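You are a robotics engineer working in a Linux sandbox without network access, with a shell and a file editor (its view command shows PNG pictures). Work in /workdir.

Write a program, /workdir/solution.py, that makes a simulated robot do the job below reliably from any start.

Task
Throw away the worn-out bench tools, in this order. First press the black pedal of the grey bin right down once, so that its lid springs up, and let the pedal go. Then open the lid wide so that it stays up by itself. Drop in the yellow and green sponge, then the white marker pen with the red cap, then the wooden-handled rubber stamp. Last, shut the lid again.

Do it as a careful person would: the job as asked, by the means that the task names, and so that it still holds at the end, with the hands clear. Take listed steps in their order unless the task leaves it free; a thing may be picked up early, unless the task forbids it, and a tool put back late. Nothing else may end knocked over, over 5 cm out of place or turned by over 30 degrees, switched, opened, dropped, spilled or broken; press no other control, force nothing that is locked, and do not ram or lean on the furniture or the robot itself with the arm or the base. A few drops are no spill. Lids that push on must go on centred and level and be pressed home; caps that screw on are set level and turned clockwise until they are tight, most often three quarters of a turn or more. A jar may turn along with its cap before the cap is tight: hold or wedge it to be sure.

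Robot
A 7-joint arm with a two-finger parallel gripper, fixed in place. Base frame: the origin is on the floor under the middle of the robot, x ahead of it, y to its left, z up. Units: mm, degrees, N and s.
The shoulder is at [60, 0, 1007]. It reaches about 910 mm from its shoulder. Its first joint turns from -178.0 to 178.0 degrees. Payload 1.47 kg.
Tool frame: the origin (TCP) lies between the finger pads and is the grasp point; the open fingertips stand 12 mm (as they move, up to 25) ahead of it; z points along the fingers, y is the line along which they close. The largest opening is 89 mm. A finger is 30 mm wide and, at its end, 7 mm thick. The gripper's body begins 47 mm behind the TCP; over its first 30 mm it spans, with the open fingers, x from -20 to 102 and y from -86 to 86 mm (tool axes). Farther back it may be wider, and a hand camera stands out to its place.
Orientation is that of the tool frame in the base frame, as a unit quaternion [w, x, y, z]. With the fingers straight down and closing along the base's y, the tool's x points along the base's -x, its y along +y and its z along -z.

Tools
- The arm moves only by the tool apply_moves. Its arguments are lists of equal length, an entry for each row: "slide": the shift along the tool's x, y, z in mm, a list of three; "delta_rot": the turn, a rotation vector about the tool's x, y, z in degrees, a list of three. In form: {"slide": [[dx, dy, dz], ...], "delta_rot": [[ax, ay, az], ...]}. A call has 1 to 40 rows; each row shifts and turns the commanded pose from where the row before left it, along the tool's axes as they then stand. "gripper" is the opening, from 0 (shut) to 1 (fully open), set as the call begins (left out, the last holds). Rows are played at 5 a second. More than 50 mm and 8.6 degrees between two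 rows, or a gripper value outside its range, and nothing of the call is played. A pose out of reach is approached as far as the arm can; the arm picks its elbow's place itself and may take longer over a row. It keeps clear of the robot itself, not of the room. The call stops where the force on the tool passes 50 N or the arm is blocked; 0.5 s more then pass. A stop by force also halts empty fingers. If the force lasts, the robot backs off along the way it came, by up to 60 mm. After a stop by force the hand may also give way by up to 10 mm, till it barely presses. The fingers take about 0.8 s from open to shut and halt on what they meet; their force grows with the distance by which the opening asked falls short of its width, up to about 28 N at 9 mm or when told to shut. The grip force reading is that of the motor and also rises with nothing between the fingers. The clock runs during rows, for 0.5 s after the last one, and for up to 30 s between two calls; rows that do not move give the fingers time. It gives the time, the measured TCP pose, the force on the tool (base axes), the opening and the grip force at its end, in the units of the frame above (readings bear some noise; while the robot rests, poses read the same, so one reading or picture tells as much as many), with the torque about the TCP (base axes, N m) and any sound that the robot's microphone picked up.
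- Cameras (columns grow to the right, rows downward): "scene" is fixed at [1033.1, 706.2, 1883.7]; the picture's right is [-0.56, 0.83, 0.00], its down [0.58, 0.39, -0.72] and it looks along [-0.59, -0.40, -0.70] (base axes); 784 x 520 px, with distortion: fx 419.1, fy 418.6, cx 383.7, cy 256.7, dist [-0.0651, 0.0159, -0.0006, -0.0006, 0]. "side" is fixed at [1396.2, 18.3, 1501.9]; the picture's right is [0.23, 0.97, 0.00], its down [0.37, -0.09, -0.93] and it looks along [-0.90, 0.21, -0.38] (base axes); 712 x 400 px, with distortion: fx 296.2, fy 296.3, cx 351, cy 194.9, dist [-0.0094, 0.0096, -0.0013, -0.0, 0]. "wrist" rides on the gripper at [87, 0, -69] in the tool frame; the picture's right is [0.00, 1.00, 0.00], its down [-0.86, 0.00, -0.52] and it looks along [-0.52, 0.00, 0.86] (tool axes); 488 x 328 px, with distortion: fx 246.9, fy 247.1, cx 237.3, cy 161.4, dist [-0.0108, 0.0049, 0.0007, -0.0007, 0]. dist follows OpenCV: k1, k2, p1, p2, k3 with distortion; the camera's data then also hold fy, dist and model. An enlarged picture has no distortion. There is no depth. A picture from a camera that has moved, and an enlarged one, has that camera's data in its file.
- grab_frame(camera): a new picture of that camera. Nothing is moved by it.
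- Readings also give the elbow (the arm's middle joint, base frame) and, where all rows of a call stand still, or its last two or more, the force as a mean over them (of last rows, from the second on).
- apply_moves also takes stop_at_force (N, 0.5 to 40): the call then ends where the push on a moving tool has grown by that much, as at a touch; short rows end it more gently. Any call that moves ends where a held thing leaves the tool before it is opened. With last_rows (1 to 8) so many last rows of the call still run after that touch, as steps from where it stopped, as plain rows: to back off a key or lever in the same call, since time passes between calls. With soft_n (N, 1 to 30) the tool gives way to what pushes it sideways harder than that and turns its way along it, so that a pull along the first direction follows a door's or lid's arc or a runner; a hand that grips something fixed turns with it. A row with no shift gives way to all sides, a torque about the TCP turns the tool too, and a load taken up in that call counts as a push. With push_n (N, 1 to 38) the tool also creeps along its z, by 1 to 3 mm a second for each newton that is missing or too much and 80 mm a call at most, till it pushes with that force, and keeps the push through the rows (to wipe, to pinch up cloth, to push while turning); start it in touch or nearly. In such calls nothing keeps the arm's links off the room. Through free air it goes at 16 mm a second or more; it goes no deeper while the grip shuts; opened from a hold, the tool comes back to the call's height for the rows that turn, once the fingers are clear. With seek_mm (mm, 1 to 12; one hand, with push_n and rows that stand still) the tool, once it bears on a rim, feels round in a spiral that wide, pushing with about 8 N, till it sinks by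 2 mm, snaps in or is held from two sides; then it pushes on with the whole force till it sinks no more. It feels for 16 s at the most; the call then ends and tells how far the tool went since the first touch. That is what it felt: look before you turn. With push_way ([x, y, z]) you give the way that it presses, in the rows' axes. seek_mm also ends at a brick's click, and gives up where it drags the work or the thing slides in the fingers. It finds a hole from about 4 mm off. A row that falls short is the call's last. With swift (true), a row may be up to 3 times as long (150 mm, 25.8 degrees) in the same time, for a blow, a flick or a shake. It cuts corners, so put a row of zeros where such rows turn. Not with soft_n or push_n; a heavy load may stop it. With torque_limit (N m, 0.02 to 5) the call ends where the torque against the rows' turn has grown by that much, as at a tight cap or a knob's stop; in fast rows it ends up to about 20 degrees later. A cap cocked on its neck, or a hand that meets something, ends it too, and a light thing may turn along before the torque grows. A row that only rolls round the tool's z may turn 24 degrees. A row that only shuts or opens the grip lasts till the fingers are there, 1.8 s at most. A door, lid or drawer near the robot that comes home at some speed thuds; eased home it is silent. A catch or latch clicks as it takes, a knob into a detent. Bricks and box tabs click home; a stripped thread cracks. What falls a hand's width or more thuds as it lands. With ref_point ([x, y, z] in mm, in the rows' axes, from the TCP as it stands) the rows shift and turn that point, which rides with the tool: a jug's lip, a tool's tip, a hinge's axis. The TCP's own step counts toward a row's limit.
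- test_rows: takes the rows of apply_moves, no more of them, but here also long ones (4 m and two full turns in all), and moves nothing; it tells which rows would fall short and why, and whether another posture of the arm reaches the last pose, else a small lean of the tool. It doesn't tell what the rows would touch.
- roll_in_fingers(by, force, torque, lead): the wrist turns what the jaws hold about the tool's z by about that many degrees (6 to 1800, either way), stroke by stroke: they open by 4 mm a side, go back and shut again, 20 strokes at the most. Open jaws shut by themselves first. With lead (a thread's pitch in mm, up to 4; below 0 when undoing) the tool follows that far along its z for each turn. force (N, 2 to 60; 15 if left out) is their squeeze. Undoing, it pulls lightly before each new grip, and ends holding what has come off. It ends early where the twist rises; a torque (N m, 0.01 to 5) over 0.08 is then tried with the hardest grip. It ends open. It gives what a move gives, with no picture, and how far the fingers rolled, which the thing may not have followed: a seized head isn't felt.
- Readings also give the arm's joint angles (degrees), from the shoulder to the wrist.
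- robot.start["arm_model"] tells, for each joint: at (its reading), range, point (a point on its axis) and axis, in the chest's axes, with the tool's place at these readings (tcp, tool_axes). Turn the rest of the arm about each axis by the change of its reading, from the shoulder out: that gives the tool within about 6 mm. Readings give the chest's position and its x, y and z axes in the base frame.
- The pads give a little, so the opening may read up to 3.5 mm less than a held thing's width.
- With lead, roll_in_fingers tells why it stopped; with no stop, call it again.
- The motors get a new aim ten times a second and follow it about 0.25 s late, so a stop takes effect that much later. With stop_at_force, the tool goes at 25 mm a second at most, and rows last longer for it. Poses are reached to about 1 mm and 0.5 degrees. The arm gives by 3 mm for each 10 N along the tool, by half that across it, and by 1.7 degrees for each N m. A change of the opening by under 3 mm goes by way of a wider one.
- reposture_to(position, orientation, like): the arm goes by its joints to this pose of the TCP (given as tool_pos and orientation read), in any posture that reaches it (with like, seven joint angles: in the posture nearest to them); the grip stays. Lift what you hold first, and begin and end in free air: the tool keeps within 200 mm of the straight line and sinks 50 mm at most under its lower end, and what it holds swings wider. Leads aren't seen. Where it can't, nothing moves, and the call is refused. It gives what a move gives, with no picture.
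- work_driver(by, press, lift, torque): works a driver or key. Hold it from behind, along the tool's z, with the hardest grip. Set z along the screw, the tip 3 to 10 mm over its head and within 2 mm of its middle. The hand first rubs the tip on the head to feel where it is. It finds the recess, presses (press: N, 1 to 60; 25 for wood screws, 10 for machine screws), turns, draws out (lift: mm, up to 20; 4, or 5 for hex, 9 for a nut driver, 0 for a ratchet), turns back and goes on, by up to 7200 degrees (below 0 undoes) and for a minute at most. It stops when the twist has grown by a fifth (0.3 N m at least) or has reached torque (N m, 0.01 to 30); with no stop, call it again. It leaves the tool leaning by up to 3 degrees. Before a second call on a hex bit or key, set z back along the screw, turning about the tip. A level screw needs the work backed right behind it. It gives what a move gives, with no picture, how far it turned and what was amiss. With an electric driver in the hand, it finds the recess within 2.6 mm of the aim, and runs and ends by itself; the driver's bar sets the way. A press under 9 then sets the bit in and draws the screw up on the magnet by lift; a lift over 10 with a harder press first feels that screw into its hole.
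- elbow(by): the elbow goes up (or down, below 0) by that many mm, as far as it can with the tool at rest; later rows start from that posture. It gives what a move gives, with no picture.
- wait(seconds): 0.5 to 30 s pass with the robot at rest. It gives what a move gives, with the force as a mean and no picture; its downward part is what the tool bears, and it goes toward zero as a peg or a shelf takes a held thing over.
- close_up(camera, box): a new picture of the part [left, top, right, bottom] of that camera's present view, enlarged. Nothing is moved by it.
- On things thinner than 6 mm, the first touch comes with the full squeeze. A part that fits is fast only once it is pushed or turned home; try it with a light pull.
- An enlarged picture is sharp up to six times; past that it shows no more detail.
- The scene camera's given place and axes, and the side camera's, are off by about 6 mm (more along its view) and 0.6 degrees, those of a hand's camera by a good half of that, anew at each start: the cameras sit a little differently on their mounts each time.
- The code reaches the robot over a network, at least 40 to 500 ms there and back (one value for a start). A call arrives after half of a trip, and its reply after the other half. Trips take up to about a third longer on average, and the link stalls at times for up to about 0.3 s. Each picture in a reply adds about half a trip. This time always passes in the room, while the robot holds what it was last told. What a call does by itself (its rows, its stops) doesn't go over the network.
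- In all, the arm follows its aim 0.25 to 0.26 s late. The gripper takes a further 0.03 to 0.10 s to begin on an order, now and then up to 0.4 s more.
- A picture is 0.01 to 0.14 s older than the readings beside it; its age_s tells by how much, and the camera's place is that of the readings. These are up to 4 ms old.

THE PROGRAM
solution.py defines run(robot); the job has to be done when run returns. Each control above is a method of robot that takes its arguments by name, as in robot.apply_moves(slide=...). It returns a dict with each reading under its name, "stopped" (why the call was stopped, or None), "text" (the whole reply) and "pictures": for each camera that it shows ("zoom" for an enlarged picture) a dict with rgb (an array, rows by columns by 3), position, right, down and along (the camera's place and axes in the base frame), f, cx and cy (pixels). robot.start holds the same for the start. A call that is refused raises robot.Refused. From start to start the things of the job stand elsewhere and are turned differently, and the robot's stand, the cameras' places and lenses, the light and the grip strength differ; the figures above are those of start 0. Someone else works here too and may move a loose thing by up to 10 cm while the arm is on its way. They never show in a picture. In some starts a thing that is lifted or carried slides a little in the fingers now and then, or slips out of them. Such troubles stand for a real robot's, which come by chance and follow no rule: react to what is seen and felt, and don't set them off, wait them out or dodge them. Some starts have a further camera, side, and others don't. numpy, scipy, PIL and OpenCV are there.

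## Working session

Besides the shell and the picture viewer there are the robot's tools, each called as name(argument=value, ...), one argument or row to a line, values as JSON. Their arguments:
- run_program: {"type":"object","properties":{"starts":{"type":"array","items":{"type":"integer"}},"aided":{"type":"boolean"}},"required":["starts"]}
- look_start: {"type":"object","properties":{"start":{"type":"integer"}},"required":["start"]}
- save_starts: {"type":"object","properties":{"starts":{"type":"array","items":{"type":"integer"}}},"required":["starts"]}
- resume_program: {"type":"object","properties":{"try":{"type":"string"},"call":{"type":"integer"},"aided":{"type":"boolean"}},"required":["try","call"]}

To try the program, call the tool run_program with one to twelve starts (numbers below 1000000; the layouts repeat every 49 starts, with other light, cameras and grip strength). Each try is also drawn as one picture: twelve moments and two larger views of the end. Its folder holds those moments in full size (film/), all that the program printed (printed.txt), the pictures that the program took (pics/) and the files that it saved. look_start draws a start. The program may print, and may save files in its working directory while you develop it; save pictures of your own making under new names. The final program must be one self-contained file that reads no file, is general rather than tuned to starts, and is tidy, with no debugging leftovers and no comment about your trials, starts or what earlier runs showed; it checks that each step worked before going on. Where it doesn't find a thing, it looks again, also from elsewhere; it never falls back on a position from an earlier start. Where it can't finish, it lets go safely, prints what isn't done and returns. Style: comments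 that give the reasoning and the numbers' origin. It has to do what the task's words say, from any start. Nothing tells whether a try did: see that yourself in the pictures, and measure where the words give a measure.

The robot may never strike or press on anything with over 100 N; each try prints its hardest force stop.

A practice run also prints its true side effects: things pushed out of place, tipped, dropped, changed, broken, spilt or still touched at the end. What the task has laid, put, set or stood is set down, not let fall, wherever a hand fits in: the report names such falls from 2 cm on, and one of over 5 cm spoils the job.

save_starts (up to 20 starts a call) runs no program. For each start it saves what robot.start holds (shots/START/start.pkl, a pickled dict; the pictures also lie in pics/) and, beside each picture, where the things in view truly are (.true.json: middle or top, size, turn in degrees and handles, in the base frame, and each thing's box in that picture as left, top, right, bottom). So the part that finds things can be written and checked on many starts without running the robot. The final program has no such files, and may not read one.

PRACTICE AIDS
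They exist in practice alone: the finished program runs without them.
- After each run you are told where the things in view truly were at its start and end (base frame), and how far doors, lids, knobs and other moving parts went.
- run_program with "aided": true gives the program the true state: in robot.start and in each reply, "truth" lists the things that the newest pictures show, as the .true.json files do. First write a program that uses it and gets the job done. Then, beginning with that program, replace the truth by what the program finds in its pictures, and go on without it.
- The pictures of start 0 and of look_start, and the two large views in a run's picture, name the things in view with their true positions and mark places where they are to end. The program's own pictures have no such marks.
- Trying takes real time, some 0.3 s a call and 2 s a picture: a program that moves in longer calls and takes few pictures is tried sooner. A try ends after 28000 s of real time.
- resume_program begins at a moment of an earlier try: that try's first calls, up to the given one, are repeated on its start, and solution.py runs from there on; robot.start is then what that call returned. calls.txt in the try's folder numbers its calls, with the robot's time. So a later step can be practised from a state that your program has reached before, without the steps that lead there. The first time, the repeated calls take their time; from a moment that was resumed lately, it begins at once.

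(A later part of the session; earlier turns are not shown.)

```bash
cd /workdir && ls parts dev && cat parts/10_head.py parts/20_arm.py
```

```text
dev:
aided_full.py
aided_job.py
base0.py
c0.png
c1.png
c2.png
c3.png
calib.py
corr.pkl
corr_true.pkl
data.py
m.png
m1.png
m2.png
m3.png
mock.py
mock_a.txt
mock_b.txt
mont.py
mp.py
null.py
portrait.py
rect.py
show.py
summ.py
t.py
t2.py
t3.py
t4.py
tmp.py

parts:
10_head.py
20_arm.py
30_plan.py
40_ways.py
50_things.py
60_picture.py
65_binsight.py
70_thingsight.py
"""Throws a sponge, a marker pen and a rubber stamp into a pedal bin.

Steps: press the pedal once and let it go (the lid sinks again), lift the lid by
its tab till it stands, drop the three things in, and ease the lid shut.

All places come from the pictures: shapes of known size are fitted to them. Each
movement is picked from many ways of holding the hand, by following each way with
a model of the arm and weighing its reach and its room. Units: mm, degrees, N.
"""
import functools
import itertools

import cv2
import numpy as np
from scipy import ndimage, optimize
from scipy.spatial.transform import Rotation

X, Y, UP = np.eye(3)

# Sizes of the bench and the bin, measured in rectified pictures. Heights are over
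# the bench; "out" is the distance from the bin's axis toward the pedal.
BENCH = 760.0
BIN_RADIUS, BIN_HEIGHT = 125.0, 345.0
HINGE_BACK, HINGE_HEIGHT = 127.0, 349.0
TAB_OUT, TAB_HALF_WIDTH = 146.0, 35.0
TAB_UNDER, TAB_TOP = 3.5, 8.5           # over the lid's flat underside
PEDAL_OUT, PEDAL_HALF_WIDTH, PEDAL_TOP = 172.0, 45.0, 44.0
PEDAL_TRAVEL = 29.0                     # 6.5 degrees on a lever of 250 mm
LID_BY_PEDAL, LID_STOP = 68.0, 94.0

OPEN = 89.0                             # the largest opening of the fingers
FORK = 62.0                             # an opening in which the lid lies loosely


class Trouble(Exception):
    """A step can't be done as things stand."""


# ---------------------------------------------------------------- geometry

def unit(v):
    return v / np.linalg.norm(v, axis=-1, keepdims=True)


def level(v):
    """The direction of v on the bench."""
    return unit(v * [1.0, 1.0, 0.0])


def sin(degrees):
    return np.sin(np.radians(degrees))


def cos(degrees):
    return np.cos(np.radians(degrees))


def bearing(v):
    return np.degrees(np.arctan2(v[..., 1], v[..., 0]))


def turn(axis, degrees):
    """Rotation matrices about one unit axis, for one angle or an array of them."""
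    k = np.cross(np.eye(3), axis)
    a = np.asarray(degrees, float)[..., None, None]
    return np.eye(3) + sin(a) * k + (1 - cos(a)) * (k @ k)


def tool_axes(z, y):
    """The tool's axes, as columns: fingers along z, closing as nearly along y as they can."""
    x = unit(np.cross(y, z))
    return np.column_stack([x, np.cross(z, x), z])


def leaning(toward, tilt):
    """Straight down, tilted by that many degrees toward a level direction."""
    return toward * sin(tilt) - UP * cos(tilt)


def solid_distance(*beyond):
    """Signed distance to a solid, from the distances beyond its mutually square faces."""
    beyond = np.broadcast_arrays(*beyond)
    outside = np.sqrt(sum(np.maximum(d, 0) ** 2 for d in beyond))
    return outside + np.minimum(np.maximum.reduce(beyond), 0)


def climb(score, start, steps, rounds):
    """Pattern search for the highest score; the steps are halved in each round."""
    best = np.array(start, float)
    top = score(best)
    for halved in range(rounds):
        moves = [sign * step / 2 ** halved for step in np.diag(steps) if step.any() for sign in (1, -1)]
        for _ in range(8):
            before = top
            for move in moves:
                value = score(best + move)
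                if value > top:
                    best, top = best + move, value
            if top == before:
                break
    return best, top


class Bin:
    """Where the bin stands. Its own axes point to the pedal, along the hinge, and up."""

    def __init__(self, x, y, yaw):
        self.place = np.array([x, y, yaw])
        self.foot = np.array([x, y, BENCH])
        self.mouth = self.foot + BIN_HEIGHT * UP
        self.axes = turn(UP, yaw)
        self.front = self.axes[:, 0]

    def lid_frame(self, angle):
        """The middle of the lid's underside and the lid's axes, at one angle or many."""
        axes = self.axes @ turn(-Y, angle)
        hinge = self.foot - HINGE_BACK * self.front + HINGE_HEIGHT * UP
        return hinge + axes @ [HINGE_BACK, 0, BIN_HEIGHT - HINGE_HEIGHT], axes

    def distance(self, points, angle):
        """Distance of points [..., n, 3] from the bin, with its lid at angle [...]."""
        x, y, z = np.moveaxis((points - self.foot) @ self.axes, -1, 0)
        wall = solid_distance(abs(np.hypot(x, y) - BIN_RADIUS + 4) - 4, z - BIN_HEIGHT)
        pedal = solid_distance(abs(x - BIN_RADIUS) - (PEDAL_OUT - BIN_RADIUS),
                               abs(y) - PEDAL_HALF_WIDTH, z - PEDAL_TOP)
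        middle, axes = self.lid_frame(angle)
        x, y, z = np.moveaxis((points - middle[..., None, :]) @ axes, -1, 0)
        inward = BIN_RADIUS - np.hypot(x, y)
        # The dome is 10 mm high at the rim, 25 mm high 20 mm farther in, and 41 mm at the top.
        dome = np.maximum.reduce([-inward, 0.8 * (z - 10) - 0.6 * inward, z - 20 - 0.24 * inward, z - 41])
        tab = solid_distance(abs(x - BIN_RADIUS) - (TAB_OUT - BIN_RADIUS), abs(y) - TAB_HALF_WIDTH,
                             np.maximum(z - TAB_TOP, TAB_UNDER - z))
        return np.minimum.reduce([wall, pedal, solid_distance(dome, -z), tab])


# ---------------------------------------------------------------- the arm's model

def tip_ahead(opening):
    """How far the fingertips stand ahead of the TCP. They ride on links of 55 mm, which
    gives the stated 12 mm when open and 25 mm at the most."""
    return np.sqrt(55.0 ** 2 - (opening / 2 - 9) ** 2) - 30


def hand_balls(opening):
    """Balls (x, y, z, radius, in tool axes) that fill the hand's outline in side views."""
    half, tip, spread = opening / 2, tip_ahead(opening), opening / OPEN
    balls = [(0, 0, -68, 22), (95, 0, -84, 21), (60, 0, -108, 15),          # palm, camera, its stalk
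             (-38, 0, -93, 20), (-38, 0, -112, 20), (0, -45, -170, 13),     # box, plug
             (0, 0, -175, 40), (0, 0, -215, 40), (0, 0, -255, 40)]          # last link
    for s in (1, -1):
        balls += [(0, 30 * s, -68, 22), (0, 23 * s, -100, 30), (0, 15 * s, -135, 37),
                  (14, 43 * s, -55, 8), (-14, 43 * s, -55, 8),              # body and its corners
                  (0, (half + 27) * s, tip - 60, 13),                       # finger links
                  (0, (43 + 34 * spread) * s, -45 - 25 * spread, 12)]
    return np.array(balls, float)


def finger_balls(opening):
    half, tip = opening / 2, tip_ahead(opening)
    return np.array([(x, (half + radius) * s, tip - back, radius) for s in (1, -1) for x in (-9, 9)
                     for back, radius in ((5, 5), (22, 7), (42, 10))], float)


class ArmModel:
    """Kinematics for many postures at once, from the model that the robot gives."""

    # Balls round the upper arm, the elbow, the forearm and the wrist: the joint that each
    # follows, its place from the shoulder with all joints at zero, and its radius.
    BALLS = np.array([(3, 0, 0, 190, 55), (3, 52, 22, 293, 58), (4, 52, -55, 293, 55), (4, -25, -50, 390, 58),
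                      (4, -25, 0, 400, 52), (4, -25, 0, 455, 47), (5, -25, 0, 510, 47), (5, -25, -45, 570, 43),
                      (5, -25, -55, 635, 44), (6, -25, 15, 635, 52), (6, -65, 0, 650, 48)], float)

    def __init__(self, start):
        model, chest = start["arm_model"], np.array(start["chest position"])
        self.low, self.high = np.array(model["range"]).T
        self.points, self.axes = model["point"] + chest, unit(np.array(model["axis"]))
        self.tcp, self.tool = model["tcp"] + chest, np.array(model["tool_axes"]).T
        # Restate the model for all joints at zero, so that readings can be used as they are.
        self.tcp, self.tool, self.points, self.axes, _ = self.forward(-np.array(model["at"]))
        self.shoulder = self.points[0]

    def forward(self, q):
        """TCP, tool axes, joint points, joint axes and link transforms for postures [..., 7]."""
        rot, shift = np.eye(3), np.zeros(q.shape[:-1] + (3,))
        points, axes, links = [], [], []
        for i, (point, axis) in enumerate(zip(self.points, self.axes)):
            points.append(rot @ point + shift)
            rot = rot @ turn(axis, q[..., i])
            shift = points[-1] - rot @ point
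            axes.append(rot @ axis)
            links.append((rot, shift))
        return rot @ self.tcp + shift, rot @ self.tool, np.stack(points, -2), np.stack(axes, -2), links

    def solve(self, q, tcp, tool, rounds):
        """Moves postures [n, 7] to poses by the least joint motion, as the robot's own control
        does, and tells which of them got there."""
        for _ in range(rounds):
            at, held, points, axes, _ = self.forward(q)
            twist = Rotation.from_matrix(tool @ held.transpose(0, 2, 1)).as_rotvec()
            error = np.hstack([(tcp - at) / 300, twist])        # 300 mm weigh as much as a radian
            moves = np.concatenate([np.cross(axes, at[:, None] - points) / 300, axes], -1)
            gram = moves.transpose(0, 2, 1) @ moves + 1e-3 * np.eye(6)
            step = np.degrees(moves @ np.linalg.solve(gram, error[..., None]))[..., 0]
            q = q + step / np.maximum(1, abs(step).max(-1, keepdims=True) / 25)
        return q, np.linalg.norm(error, axis=-1) < 0.004

    def posture(self, tcp, tool, swing):
        """Elbow-up postures for poses [n], the upper arm turned aside by about swing [n]."""
        q = np.zeros((len(tcp), 7))
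        q[:, 0] = bearing(tcp - 250 * tool[:, :, 2] - self.shoulder) - swing
        q[:, 1], q[:, 2], q[:, 3] = 5, swing, 95
        # The last three joints turn about z, y and z of the forearm.
        wrist = self.forward(q)[4][3][0].transpose(0, 2, 1) @ tool @ self.tool.T
        q[:, 4] = bearing(wrist[:, :, 2])
        q[:, 5] = np.degrees(np.arccos(np.clip(wrist[:, 2, 2], -1, 1)))
        q[:, 6] = bearing(wrist[:, 2] * [-1, 1, 1])
        q, reached = self.solve(q, tcp, tool, 16)
        return (q + 180) % 360 - 180, reached

    def balls(self, q, on_tool):
        """The TCP, and the middles and radii of the arm's balls and then of those on the tool."""
        tcp, tool, _, _, links = self.forward(q)
        arm = [links[int(b[0]) - 1][0] @ (self.shoulder + b[1:4]) + links[int(b[0]) - 1][1] for b in self.BALLS]
        hand = tcp[..., None, :] + on_tool[:, :3] @ np.swapaxes(tool, -1, -2)
        return tcp, np.concatenate([np.stack(arm, -2), hand], -2), np.r_[self.BALLS[:, 4], on_tool[:, 3]]
```

```bash
cd /workdir && cat parts/30_plan.py parts/40_ways.py
```

```text
# ---------------------------------------------------------------- planning and moving

class Arm:
    """Picks movements that keep clear of what is known to be there, and plays them."""

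    MAST, MAST_HEAD = np.array([-95.0, 170.0]), np.array([-78.0, 188.0, 1532.0])    # on the robot's stand

    def __init__(self, robot, clutter):
        self.robot, self.clutter = robot, clutter
        self.model = ArmModel(robot.start)
        self.random = np.random.default_rng(0)
        self.bin, self.lid = None, 0.0
        self.load = 0.0                     # radius of a ball round what the fingers hold
        self.avoid = np.zeros((0, 4))       # balls round things that are to stay where they are
        self.note(robot.start)
        self.aim = self.pose

    def note(self, reply):
        w, x, y, z = reply["orientation"]
        self.pose = np.array(reply["tool_pos"]), Rotation.from_quat([x, y, z, w]).as_matrix()
        self.joints, self.width = np.array(reply["joint angles"]), reply["grip_width"]
        self.force = np.array(reply["contact_force"])
        return not reply["stopped"]

    def settle(self):
        """Rows count from the commanded pose; at rest in free air that is the measured one."""
        self.note(self.robot.wait(seconds=0.5))
        self.aim = self.pose

    def outward(self, point):
        return level(point - self.model.shoulder)

    def strain(self, q, lid, opening, fingers, wish):
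        """For postures [..., 7]: how awkward and cramped each is, the least room round it, and its TCP.

        wish is the room that the hand would like; the fingers count unless they are to touch the bin.
        """
        hand = hand_balls(opening)
        on_tool = np.vstack([hand] + [finger_balls(opening)] * fingers + [[0, 0, 0, self.load]] * bool(self.load))
        tcp, at, radii = self.model.balls(q, on_tool)
        arm = len(self.model.BALLS)
        body = arm + len(hand)
        gap = self.bin.distance(at, lid)
        gap[..., :body] = np.minimum(gap[..., :body], at[..., :body, 2] - BENCH)
        for ball in self.avoid:
            gap = np.minimum(gap, np.linalg.norm(at - ball[:3], axis=-1) - ball[3])
        gap = np.minimum(gap, np.linalg.norm(at[..., :2] - self.MAST, axis=-1) - 25)
        gap = np.minimum(gap, np.linalg.norm(at - self.MAST_HEAD, axis=-1) - 110)
        # From the wrist on, the arm can also meet its own foot and shoulder.
        own = at[..., arm - 4:, :] - self.model.shoulder
        own = np.minimum(solid_distance(np.linalg.norm(own[..., :2], axis=-1) - 65, own[..., 2]),
                         np.linalg.norm(own - 30 * UP, axis=-1) - 125)
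        gap[..., arm - 4:] = np.minimum(gap[..., arm - 4:], own)
        gap -= radii
        # The elbow can be foretold to about 10 mm only, so the arm counts as that much thicker.
        arm_room, hand_room = gap[..., :arm].min(-1) - 10, gap[..., arm:].min(-1)
        to_end = np.minimum(q - self.model.low, self.model.high - q).min(-1)
        bent = q[..., 3] - 23               # the arm is straight with its fourth joint at 23 degrees
        sunk = (self.clutter.top(at, radii) - at[..., 2] + radii).max(-1)

        def lack(have, want):
            return np.maximum(1 - have / want, 0) ** 2

        cost = (4 * lack(arm_room, 50) + 4 * lack(hand_room, wish) + 3 * lack(to_end, 25) + 4 * lack(bent, 35)
                + np.clip(sunk + 15, 0, 75) / 25)
        fits = (to_end > 4) & (bent > 8)
        return cost, np.where(fits, np.minimum(arm_room, hand_room), -100), tcp

    def rank(self, ways, lid, opening, fingers):
        """The ways (dislike, TCPs, tool axes) that the arm can follow, best first, with the postures to begin in."""
        dislike, tcps, tools = (np.array(column) for column in zip(*ways))
        # The wrist lies 247 mm behind the TCP and 76 mm aside, and at most 649 mm from the shoulder.
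        wrists = np.linalg.norm(tcps - 247 * tools[..., 2] - self.model.shoulder, axis=-1)
        near = np.flatnonzero(wrists.max(-1) < 649 + 76)
        if not len(near):
            return []
        swings = (0, -40, 40)
        index = np.tile(near, len(swings))
        q, good = self.model.posture(tcps[index, 0], tools[index, 0], np.repeat(swings, len(near)))
        paths = q[:, None]
        for k in range(1, tcps.shape[1]):
            if good.any():
                index, paths = index[good], paths[good]
                q, good = self.model.solve(paths[:, -1], tcps[index, k], tools[index, k], 5)
                good &= ((q > self.model.low) & (q < self.model.high)).all(-1)
                paths = np.concatenate([paths, q[:, None]], 1)
        index, paths = index[good], paths[good]
        cost, room, _ = self.strain(paths, lid, opening, fingers, 25)
        cost = (dislike[index] + cost.mean(-1) + cost.max(-1) + abs(paths[:, 0] - self.joints).sum(-1) / 400
                + (np.diff(paths, axis=1) ** 2).sum((1, 2)) / 8000 + abs(paths[:, 0, 2]) / 150)
        return [(index[i], paths[i, 0]) for i in np.argsort(cost) if room[i].min() > 3]

    def route(self, goal):
        """Postures by which the joints get to the goal with room to spare, or None.

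        Two postures on the way are drawn at random, ever closer round the best so far.
        """
        corners = np.linspace(self.joints, goal, 4)
        shares = np.linspace(0, 1, 14)[:, None]

        def weigh(routes):
            q = (routes[:, :-1, None] + shares * np.diff(routes, axis=1)[:, :, None]).reshape(len(routes), -1, 7)
            cost, room, tcp = self.strain(q, self.lid, self.width, True, 55)
            height = tcp[..., 2] - BENCH
            short = np.maximum(np.minimum(room[:, [0, -1]].min(-1) - 3, 25) - room.min(-1),
                               np.minimum(height[:, [0, -1]].min(-1) - 15, 120) - height.min(-1))
            # A short way of the tool also keeps what it carries over the bench.
            length = np.linalg.norm(np.diff(tcp, axis=1), axis=-1).sum(-1) / (200 if self.load else 600)
            effort = np.linalg.norm(np.diff(routes, axis=1), axis=-1).sum(-1) / 150
            extra = cost.max(-1) - cost[:, [0, -1]].max(-1)
            return 2 * cost.mean(-1) + extra + length + effort + np.maximum(short, 0), short <= 0, extra

        _, clear, extra = weigh(corners[None])
        if clear[0] and extra[0] < 0.1:
            return corners[[0, -1]]
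        for spread in (35, 25, 25, 15, 15, 8, 8, 4):
            routes = np.repeat(corners[None], 70, 0)
            routes[1:, 1:3] += self.random.normal(0, 0.7 * spread, (69, 1, 7))
            routes[1:, 1:3] += self.random.normal(0, 0.4 * spread, (69, 2, 7))
            cost, clear, _ = weigh(routes)
            corners = routes[cost.argmin()]
        return corners if clear[cost.argmin()] else None

    def swing_to(self, start, goal):
        """Goes by the joints, in stretches on which the tool keeps near the straight line."""
        tcp, tool = self.model.forward(np.linspace(start, goal, 9))[:2]
        bow = np.linalg.norm(tcp - np.linspace(tcp[0], tcp[-1], 9), axis=-1).max()
        if bow > 70 or tcp[:, 2].min() < min(tcp[0, 2], tcp[-1, 2]) - 20 or abs(goal - start).max() > 150:
            return self.swing_to(start, (start + goal) / 2) and self.swing_to((start + goal) / 2, goal)
        x, y, z, w = Rotation.from_matrix(tool[-1]).as_quat().tolist()
        try:
            return self.note(self.robot.reposture_to(position=tcp[-1].tolist(), orientation=[w, x, y, z],
                                                     like=goal.tolist()))
        except self.robot.Refused:
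            return False

    def rows(self, tcps, tools, step, twist):
        (at, held), slides, turns = self.aim, [], []
        for tcp, tool in zip(tcps, tools):
            whole = Rotation.from_matrix(held.T @ tool).as_rotvec(degrees=True)
            count = int(max(np.linalg.norm(tcp - at) / step, np.linalg.norm(whole) / twist)) + 1
            for i in range(count):
                now = held @ Rotation.from_rotvec(whole * i / count, degrees=True).as_matrix()
                slides.append(((tcp - at) / count @ now).tolist())
                turns.append((whole / count).tolist())
            at, held = tcp, tool
        return slides, turns

    def follow(self, tcps, tools, speed, **options):
        """Takes the tool straight from pose to pose; False if the robot stopped on the way."""
        slides, turns = self.rows(tcps, tools, speed / 5, 6)
        for i in range(0, len(slides), 40):
            if not self.note(self.robot.apply_moves(slide=slides[i:i + 40], delta_rot=turns[i:i + 40], **options)):
                self.settle()
                return False
        self.aim = tcps[-1], tools[-1]
        return True

    def grip(self, opening, rows=2):
        still = [[0, 0, 0]] * rows
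        self.note(self.robot.apply_moves(slide=still, delta_rot=still, gripper=opening / OPEN))

    def holds(self):
        # The thinnest thing, the marker, reads 17 mm; empty fingers read 0.
        return self.width > 5

    def approach(self, ways, lid=None, opening=OPEN, fingers=True):
        """Goes to the beginning of the best way and returns that way's TCPs and tool axes."""
        lid = self.lid if lid is None else lid
        if not self.load and abs(self.width - opening) > 4:
            self.grip(opening)
        for index, posture in self.rank(ways, lid, opening, fingers)[:8]:
            _, tcps, tools = ways[index]
            route = self.route(posture)
            if route is None:
                continue
            arrived = all(self.swing_to(a, b) for a, b in zip(route, route[1:]))
            self.settle()
            if self.load and not self.holds():
                raise Trouble("it slipped out of the fingers")
            if arrived:
                slides, turns = self.rows(tcps, tools, 200, 45)
                if "fall short" not in self.robot.test_rows(slide=slides, delta_rot=turns)["text"]:
                    return np.array(tcps), np.array(tools)
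        raise Trouble("the arm finds no clear way there")


# ---------------------------------------------------------------- ways of doing each movement
# A way is (dislike, TCPs, tool axes): the poses of one movement, and how much it is worse than the ideal.

CAMERA_AT = np.array([87.0, 0.0, -69.0])    # the wrist camera, in tool axes


def ways_to_look(target, side, distances, slopes, spreads):
    """Shows the target to the wrist camera, best from the given side and at the first distance and slope."""
    ways = []
    for distance, slope, spread in itertools.product(distances, slopes, spreads):
        toward = -turn(UP, spread) @ side
        sight = leaning(toward, 90 - slope)
        for roll in range(0, 360, 45):
            # The line of sight leaves the tool's z by 24 degrees, which keeps it above the fingers.
            tool = tool_axes(sight, np.cross(UP, toward)) @ turn(UP, roll) @ turn(Y, 24)
            dislike = abs(spread) / 25 + abs(distance - distances[0]) / 100 + abs(slope - slopes[0]) / 25
            ways.append((dislike, [target - distance * sight - tool @ CAMERA_AT], [tool]))
    return ways


def ways_to_press(pedal_bin):
    """Shut fingers, leaning away from the bin: from afar, over the pedal, on it, and right down."""
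    ways = []
    spot = pedal_bin.foot + (PEDAL_OUT - 19) * pedal_bin.front + PEDAL_TOP * UP
    tip = np.array([(x, y, tip_ahead(0)) for x in (-14, 14) for y in (-7, 7)])
    for tilt, aside, roll in itertools.product((18, 28, 40), range(-75, 76, 25), range(0, 360, 30)):
        toward = -turn(UP, aside) @ pedal_bin.front
        tool = tool_axes(leaning(toward, tilt), np.cross(UP, toward)) @ turn(UP, roll)
        corners = tip @ tool.T
        # The lowest corner bears on the pedal and the foremost nears the wall; they share the pedal's depth.
        lowest = corners[corners[:, 2] < corners[:, 2].min() + 2]
        outer, inner = (lowest @ pedal_bin.front).min(), (corners @ pedal_bin.front).min()
        on = spot - corners.mean(0) * [1, 1, 0] - corners[:, 2].min() * UP
        on += (corners.mean(0) @ pedal_bin.front - (outer + inner) / 2 - 4) * pedal_bin.front
        over = on + 20 * UP
        ways.append((tilt / 40 + (outer - inner) / 30,
                     [over - 90 * tool[:, 2] + 25 * pedal_bin.front, over, on, on - PEDAL_TRAVEL * UP], [tool] * 4))
    return ways


def fork_poses(pedal_bin, angles, spots, headings, slants, flip):
    """Poses of the half open hand with the lid's edge between its fingers.

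    All is in the lid's axes. spots: the lower fingertip. headings: where the fingers point within
    the lid's plane, 0 being toward the hinge. slants: how steeply they point at its underside.
    """
    middle, axes = pedal_bin.lid_frame(angles)
    along = turn(UP, -headings) @ -X
    z = along * cos(slants)[:, None] + UP * sin(slants)[:, None]
    y = UP * cos(slants)[:, None] - along * sin(slants)[:, None]
    tcps = spots + FORK / 2 * y - tip_ahead(FORK) * z
    return middle + (axes @ tcps[..., None])[..., 0], axes @ np.stack([flip * np.cross(y, z), flip * y, z], -1)


def under_tab(headings):
    """The fingertip's spot under the tab, with the 30 mm wide finger 7 mm off the bin's rim."""
    headings = np.asarray(headings, float)
    return np.stack([BIN_RADIUS + 7 + 15 * abs(sin(headings)), 8 * sin(headings), TAB_UNDER + 0 * headings], -1)


def off_tab(heading):
    """Two spots by which the lower finger leaves the tab of the shut lid: below it, then away."""
    below = under_tab(heading) - 16 * UP
    return np.array([below, below + 70 * unit(X + turn(UP, -heading) @ X)])


# The lid's angle at each pose. It is taken to just short of its stop, as a push on the stop tips the bin.
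OPENING = np.r_[0, 0, np.linspace(0, LID_STOP - 1, 11), LID_STOP - 1, LID_STOP - 1]


def ways_to_open(pedal_bin):
    """The lower finger gets under the tab, takes it up along its arc, and leaves it."""
    ways = []
    share = np.clip((OPENING - 8) / (OPENING[-1] - 8), 0, 1)
    for heading, veer, low, high, flip in itertools.product(range(-100, 101, 25), (-25, 0, 25), (0, -18, -35),
                                                            (30, 55, 80), (1, -1)):
        if abs(heading + veer) <= 100:
            headings = heading + veer * share
            spots = under_tab(headings)
            spots[:2] = off_tab(heading)[::-1]
            # The upper finger is behind the lid, so the hand draws back along its own fingers.
            back = turn(UP, -headings[-1]) @ X * cos(high) - UP * sin(high)
            spots[-2:] += [-12 * UP, -12 * UP + 75 * back]
            ways.append((abs(heading) / 100 - low / 50,
                         *fork_poses(pedal_bin, OPENING, spots, headings, low + (high - low) * share, flip)))
    return ways


def shutting(angle):
    return np.r_[angle, angle, np.linspace(angle - 14, 0, 10), 0, 0]


def ways_to_shut(pedal_bin, angle):
    """The fingers straddle the standing lid's edge. One pulls it over; the other bears it down, ending at the tab."""
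    ways = []
    angles = shutting(angle)
    share = np.clip((angles - 8) / (angle - 8), 0, 1)
    pulling = np.clip((angles - 10) / 50, 0, 1)[:, None]      # under 60 degrees the lid surely sinks by its weight
    for heading, low, around, last, high, flip in itertools.product(
            range(-90, 91, 30), (0, -25), (0, -50, 50, -80, 80), range(-120, 121, 30), (15, 42), (1, -1)):
        if abs(last - heading) > 60 or abs(last - around) > (45 if around else 90):
            continue
        headings, slants = heading + (last - heading) * share, low + (high - low) * share
        # The edge is taken at the tab, or, where that is out of reach, farther round the rim.
        out = turn(UP, -around) @ X
        edge, thickness = ((BIN_RADIUS - 20) * out, 25) if around else (under_tab(last) - 7 * X, 5)
        spots = pulling * edge + (1 - pulling) * under_tab(headings)
        # Slanted, the lower finger has to go farther in for the upper one to be behind the lid.
        spots += turn(UP, -headings) @ -X * FORK * np.maximum(sin(slants), 0)[:, None]
        spots[:2] -= (FORK * cos(high) - thickness) / 2 * UP
        spots[0] += 75 * unit(out + turn(UP, -last) @ X)
        spots[-2:] = off_tab(heading)
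        ways.append((abs(heading) / 100 - low / 50 + high / 50 + abs(around) / 100,
                     *fork_poses(pedal_bin, angles, spots, headings, slants, flip)))
    return ways


def ways_to_grasp(thing, place, outward, backs):
    """Down along the fingers from each of the distances in backs, closing across the thing where it is narrow."""
    middle, axes = thing.pose(place)
    point = middle + axes @ thing.grasp
    across = turn(UP, place[2] + np.arange(0, 360, 15)) @ X
    widths = np.ptp(thing.handle @ axes.T @ across.T, axis=0)
    leans = [(0, 0)] + list(itertools.product((12, 24, 36, 48), range(0, 360, 30)))
    ways = []
    for (y, excess), (tilt, aside) in itertools.product(zip(across, widths - widths.min()), leans):
        tool = tool_axes(leaning(turn(UP, aside) @ outward, tilt), y)
        uneven = np.degrees(np.arcsin(abs(tool[2, 1])))
        if excess > 22 or uneven > thing.uneven:
            continue
        # The fingertips stay 4 mm over what the thing lies on, all the while they shut.
        drop = max(15 * abs(tool[2, 0]) + (w / 2 + 7) * abs(tool[2, 1]) - tip_ahead(w) * tool[2, 2]
                   for w in (OPEN, 60, 20))
        tcp = point - 6 * tool[:, 2]
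        tcp = tcp + max(BENCH + place[3] + 4 + drop - tcp[2], 0) / tool[2, 2] * tool[:, 2]
        ways.append((tilt / 30 + uneven / thing.uneven + excess / 15,
                     [tcp - back * tool[:, 2] for back in backs], [tool] * len(backs)))
    return ways


def ways_to_drop(pedal_bin, outward, load):
    """From over the bin's mouth down into it, so that what is let go can't get out."""
    ways = []
    for tilt, depth, roll in itertools.product((0, 15, 30, 45), (70, 40, 15), range(0, 360, 30)):
        tool = tool_axes(leaning(outward, tilt), np.cross(UP, outward)) @ turn(UP, roll)
        middle = pedal_bin.mouth + 10 * pedal_bin.front
        ways.append((tilt / 40 - depth / 60, [middle + (load + 35) * UP, middle, middle - depth * UP], [tool] * 3))
    return ways
```

```bash
cd /workdir && cat parts/50_things.py parts/60_picture.py
```

```text
# ---------------------------------------------------------------- the things' shapes

def block(x, y, low, high, corner):
    """The corners of a block, 2x by 2y, whose upright edges are rounded."""
    return np.array([(sx * (x - corner + corner * cos(a)), sy * (y - corner + corner * sin(a)), z)
                     for sx in (1, -1) for sy in (1, -1) for a in (0, 45, 90) for z in (low, high)])


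def lathe(*profile):
    """Points on a body turned about z, from pairs of height and radius."""
    return np.array([(r * cos(a), r * sin(a), z) for z, r in profile for a in range(0, 360, 30)])


class Thing:
    """A thing as convex, coloured parts. Its place is (x, y, yaw, height over the bench, side it rests on)."""

    def __init__(self, name, parts, rests, cues, area, handle, grasp, uneven):
        self.name, self.parts, self.rests = name, parts, rests
        self.points = np.vstack([points for _, points in parts])
        self.cues, self.area = cues, area   # the colours that give it away, and the size of their main patch
        self.cue_middle = np.vstack([points for colour, points in parts[-2:] if colour in cues]).mean(0)
        self.handle = np.vstack([parts[i][1] for i in handle])     # what goes between the fingers
        self.grasp = np.array(grasp, float)
        self.uneven = uneven                # how far from level the fingers may close on it
        self.radius = np.linalg.norm(self.points - self.grasp, axis=1).max() + 5

    def pose(self, place):
        axes = turn(UP, place[2]) @ self.rests[int(place[4])]
        return np.array([place[0], place[1], BENCH + place[3] - (self.points @ axes[2]).min()]), axes

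    def balls(self, place):
        """Three balls along its longest side that hold it."""
        middle, axes = self.pose(place)
        low, high = self.points.min(0), self.points.max(0)
        longest = (high - low) * (high - low == (high - low).max())
        radius = np.linalg.norm(high - low - longest) / 2 + 5
        return [(*(middle + axes @ ((low + high) / 2 + share * longest)), radius) for share in (-0.3, 0, 0.3)]


FLAT = np.eye(3)
SPONGE = Thing("sponge", [("yellow", block(45, 30, -16, 8, 7)), ("scourer", block(45, 30, 8, 16, 7))],
               [FLAT, turn(X, 180), turn(X, 90), turn(Y, 90)], ("yellow", "scourer"), 5400, (0, 1), (0, 0, 0), 14)
MARKER = Thing("marker pen", [("red", lathe((-67.5, 8), (-61, 8))), ("white", lathe((-61, 8.5), (18, 8.5))),
                              ("red", lathe((19, 9.3), (67.5, 8.7)))],
               [turn(Y, 90)], ("red",), 850, (0, 1, 2), (0, 0, 0), 9)
STAMP = Thing("rubber stamp", [("wood", block(31, 16, -35, -17, 2)), ("wood", lathe((-17, 7.5), (10, 8.5))),
                               ("wood", lathe((5, 8), (14, 14), (23, 16), (31, 14), (37, 8), (39, 0)))],
              [FLAT, turn(X, 90), turn(Y, 110)], ("wood",), 2400, (1, 2), (0, 0, 22), 25)
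STAMP.cue_middle = np.array([0, 0, -8.0])
THINGS = (SPONGE, MARKER, STAMP)


# ---------------------------------------------------------------- pictures

PATCH_SCALE = 0.4       # pixels for a millimetre, at which things are compared with their models


def ramp(value, low, high):
    """0 at low, 1 at high, and even in between."""
    return np.clip((value - low) / (high - low), 0, 1)


class Picture:
    """A picture with its camera. Places in it are complex numbers: column + row * 1j."""

    def __init__(self, data):
        self.rgb = np.float32(data["rgb"])
        self.stated = np.array(data["position"]), np.array([data["right"], data["down"], data["along"]]).T
        self.fx, self.fy = data["f"], data.get("fy", data["f"])
        self.centre = complex(data["cx"] - 0.5, data["cy"] - 0.5)       # counted from the first pixel's middle
        self.distortion = data.get("dist", np.zeros(5))
        self.position, self.axes = self.stated
        # In logarithms, the exposure is the same offset everywhere; the 15 quiets the grain of dark parts.
        red, green, blue = np.moveaxis(np.log(cv2.GaussianBlur(self.rgb, (0, 0), 0.8) + 15), -1, 0)
        self.light, self.redness, self.blueness = (red + green + blue) / 3, red - green, blue - green
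        self.shape = green.shape
        # A squared gradient tells an edge's direction whichever of its sides is the lighter.
        slopes = [cv2.Sobel(c, -1, 1, 0) / 8 + 1j * cv2.Sobel(c, -1, 0, 1) / 8
                  for c in (self.light, self.redness, self.blueness)]
        self.edges = sum(slope ** 2 for slope in slopes)
        self.lines = self.edges / (sum(abs(slope) ** 2 for slope in slopes) + 0.04 ** 2)
        self.seen = np.ones(self.shape, np.float32)

    def hide(self, balls):
        """Marks what is behind the robot's own balls as not seen."""
        for ball, spot in zip(balls, self.project(balls[:, :3])):
            depth = (ball[:3] - self.position) @ self.axes[:, 2]
            if depth > ball[3] + 15:
                radius = self.fx * (ball[3] + 7) / depth
                cv2.circle(self.seen, (int(spot.real), int(spot.imag)), int(radius), 0, -1)

    def correct(self, correction):
        """Shifts (mm) and turns (degrees) the camera from its stated place, in its own axes."""
        position, axes = self.stated
        self.position = position + axes @ correction[:3]
        self.axes = axes @ Rotation.from_rotvec(correction[3:], degrees=True).as_matrix()

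    def project(self, points):
        """Where points show; far outside the picture if they are beside or behind the camera."""
        x, y, z = np.moveaxis((points - self.position) @ self.axes, -1, 0)
        ahead = z > np.hypot(x, y) / 2
        x, y = x / np.where(ahead, z, np.inf), y / np.where(ahead, z, np.inf)
        k1, k2, p1, p2, k3 = self.distortion
        r2 = x * x + y * y
        gain = 1 + r2 * (k1 + r2 * (k2 + r2 * k3)) + 2 * (p1 * y + p2 * x)
        spots = self.centre + self.fx * (x * gain + p2 * r2) + 1j * self.fy * (y * gain + p1 * r2)
        return np.where(ahead, spots, -9000 - 9000j)

    def sample(self, layer, spots):
        return ndimage.map_coordinates(layer, [spots.imag, spots.real], order=1)

    def trace(self, points, tangents):
        """Where bits of an edge show, and their normals in the picture."""
        spots = self.project(points)
        return spots, np.exp(1j * np.angle(self.project(points + tangents) - spots)) * 1j

    def support(self, points, tangents):
        """For bits of an edge: up to 1 where the picture has such an edge, 0 on average where it hasn't."""
        spots, normals = self.trace(points, tangents)
        return (self.sample(self.lines * self.seen, spots) / normals ** 2).real

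    def scale(self, point):
        """Pixels for a millimetre at that point."""
        return self.fx / np.linalg.norm(point - self.position, axis=-1)

    def on_bench(self, spot, height):
        """The point at that height over the bench which shows at a spot; None over the horizon."""
        straight = spot
        for _ in range(4):      # undoes the distortion bit by bit
            off = straight - self.centre
            ray = self.axes @ [off.real / self.fx, off.imag / self.fy, 1]
            straight = straight + spot - self.project(self.position + ray)
        return self.position + ray * (BENCH + height - self.position[2]) / ray[2] if ray[2] < -0.1 else None

    def patch(self, point):
        """A small picture of 300 mm round the point, at one scale however far off that is."""
        distance = np.linalg.norm(point - self.position)
        axes = tool_axes(unit(point - self.position), self.axes[:, 1])
        half = int(150 * PATCH_SCALE)
        rows, columns = (np.mgrid[-half:half, -half:half] + 0.5)[..., None] / PATCH_SCALE
        spots = self.project(point + columns * axes[:, 0] + rows * axes[:, 1])
        smooth = cv2.GaussianBlur(self.rgb, (0, 0), 0.35 * self.scale(point) / PATCH_SCALE)
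        rgb = cv2.remap(smooth, np.float32(spots.real), np.float32(spots.imag), cv2.INTER_LINEAR,
                        borderMode=cv2.BORDER_REPLICATE)
        patch = Picture({"rgb": rgb, "position": self.position, "right": axes[:, 0], "down": axes[:, 1],
                         "along": axes[:, 2], "f": PATCH_SCALE * distance, "cx": half, "cy": half})
        patch.seen = self.sample(self.seen, spots)
        return patch

    def colours(self):
        """How well each pixel fits each colour, from 0 to 1.

        Redness and blueness as measured on the things: bench -0.46, -0.42; scourer -0.39, -0.31;
        yellow 0.05, -0.56; wood 0.24, -0.39; red 0.75, -0.06. The scourer is 0.47 lighter than
        the bench round it, and the white barrel 1.4.
        """
        red, blue = self.redness, self.blueness
        green = ramp(-red, 0.16, 0.27) * ramp(-blue, 0.12, 0.21)
        # The bench's own lightness is a mean over some 100 mm round about.
        span = int(min(2 * 100 * self.fx / max(self.position[2] - BENCH, 100), 300)) | 1
        weight = green * self.seen + 1e-3
        lighter = self.light - cv2.blur(self.light * weight, (span, span)) / cv2.blur(weight, (span, span))
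        warmth = red / np.maximum(-blue, 0.05)
        return {"green": green,
                "scourer": green * ramp(lighter, 0.08, 0.28),
                "yellow": ramp(red - blue, 0.2, 0.38) * ramp(warmth, 0.42, 0.28) * ramp(blue, -0.95, -0.8),
                "wood": ramp(red - blue, 0.2, 0.4) * ramp(warmth, 0.2, 0.4) * ramp(warmth, 1.6, 1.1),
                "red": ramp(red, 0.2, 0.45) * ramp(warmth, 1.2, 2.0) * ramp(blue, 0.3, 0.15),
                "white": ramp(np.hypot(red, blue), 0.3, 0.18) * ramp(lighter, 0.5, 0.95)}


class Clutter:
    """How high whatever else stands on the bench can be, on a grid of 20 mm.

    Wherever a camera sees the green bench, its line of sight has run through free air.
    """

    CELL, HALF, HIGHEST = 20, 55, 260

    def __init__(self):
        x, y = np.mgrid[-self.HALF:self.HALF + 1, -self.HALF:self.HALF + 1] * float(self.CELL)
        self.cells = np.stack([x, y, BENCH + 0 * x], -1)
        self.heights = np.full(x.shape, float(self.HIGHEST))
        self.tops = np.zeros((4, *x.shape))

    def see(self, picture):
        levels = np.arange(0, self.HIGHEST, self.CELL)
        bare = cv2.erode(picture.colours["green"], np.ones((3, 3)))
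        free = picture.sample(bare, picture.project(self.cells[:, :, None] + levels[:, None] * UP)) > 0.6
        self.lower(np.where(free, levels, self.HIGHEST).min(-1))

    def forget(self, point, radius):
        """Takes out a thing whose true shape is known."""
        self.lower(self.HIGHEST * (np.linalg.norm((self.cells - point)[..., :2], axis=-1) > radius))

    def lower(self, heights):
        self.heights = np.minimum(self.heights, heights)
        bench = np.uint8(self.heights == 0)
        if bench.any():
            cv2.fillConvexPoly(bench, cv2.convexHull(cv2.findNonZero(bench)), 1)
        # One level is as high as a flat card seems to be, and doesn't count.
        tops = np.where(bench & (self.heights > self.CELL), BENCH + self.heights - self.CELL / 2, 0)
        self.tops = np.array([cv2.dilate(tops, cv2.getStructuringElement(cv2.MORPH_ELLIPSE, (size, size)))
                              for size in (1, 3, 5, 7)])

    def top(self, points, radii):
        """The highest top under each ball."""
        i, j = np.moveaxis(np.clip(np.rint(points[..., :2] / self.CELL).astype(int), -self.HALF, self.HALF), -1, 0)
        return self.tops[np.minimum(np.rint(radii / self.CELL).astype(int), 3), i + self.HALF, j + self.HALF]
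```

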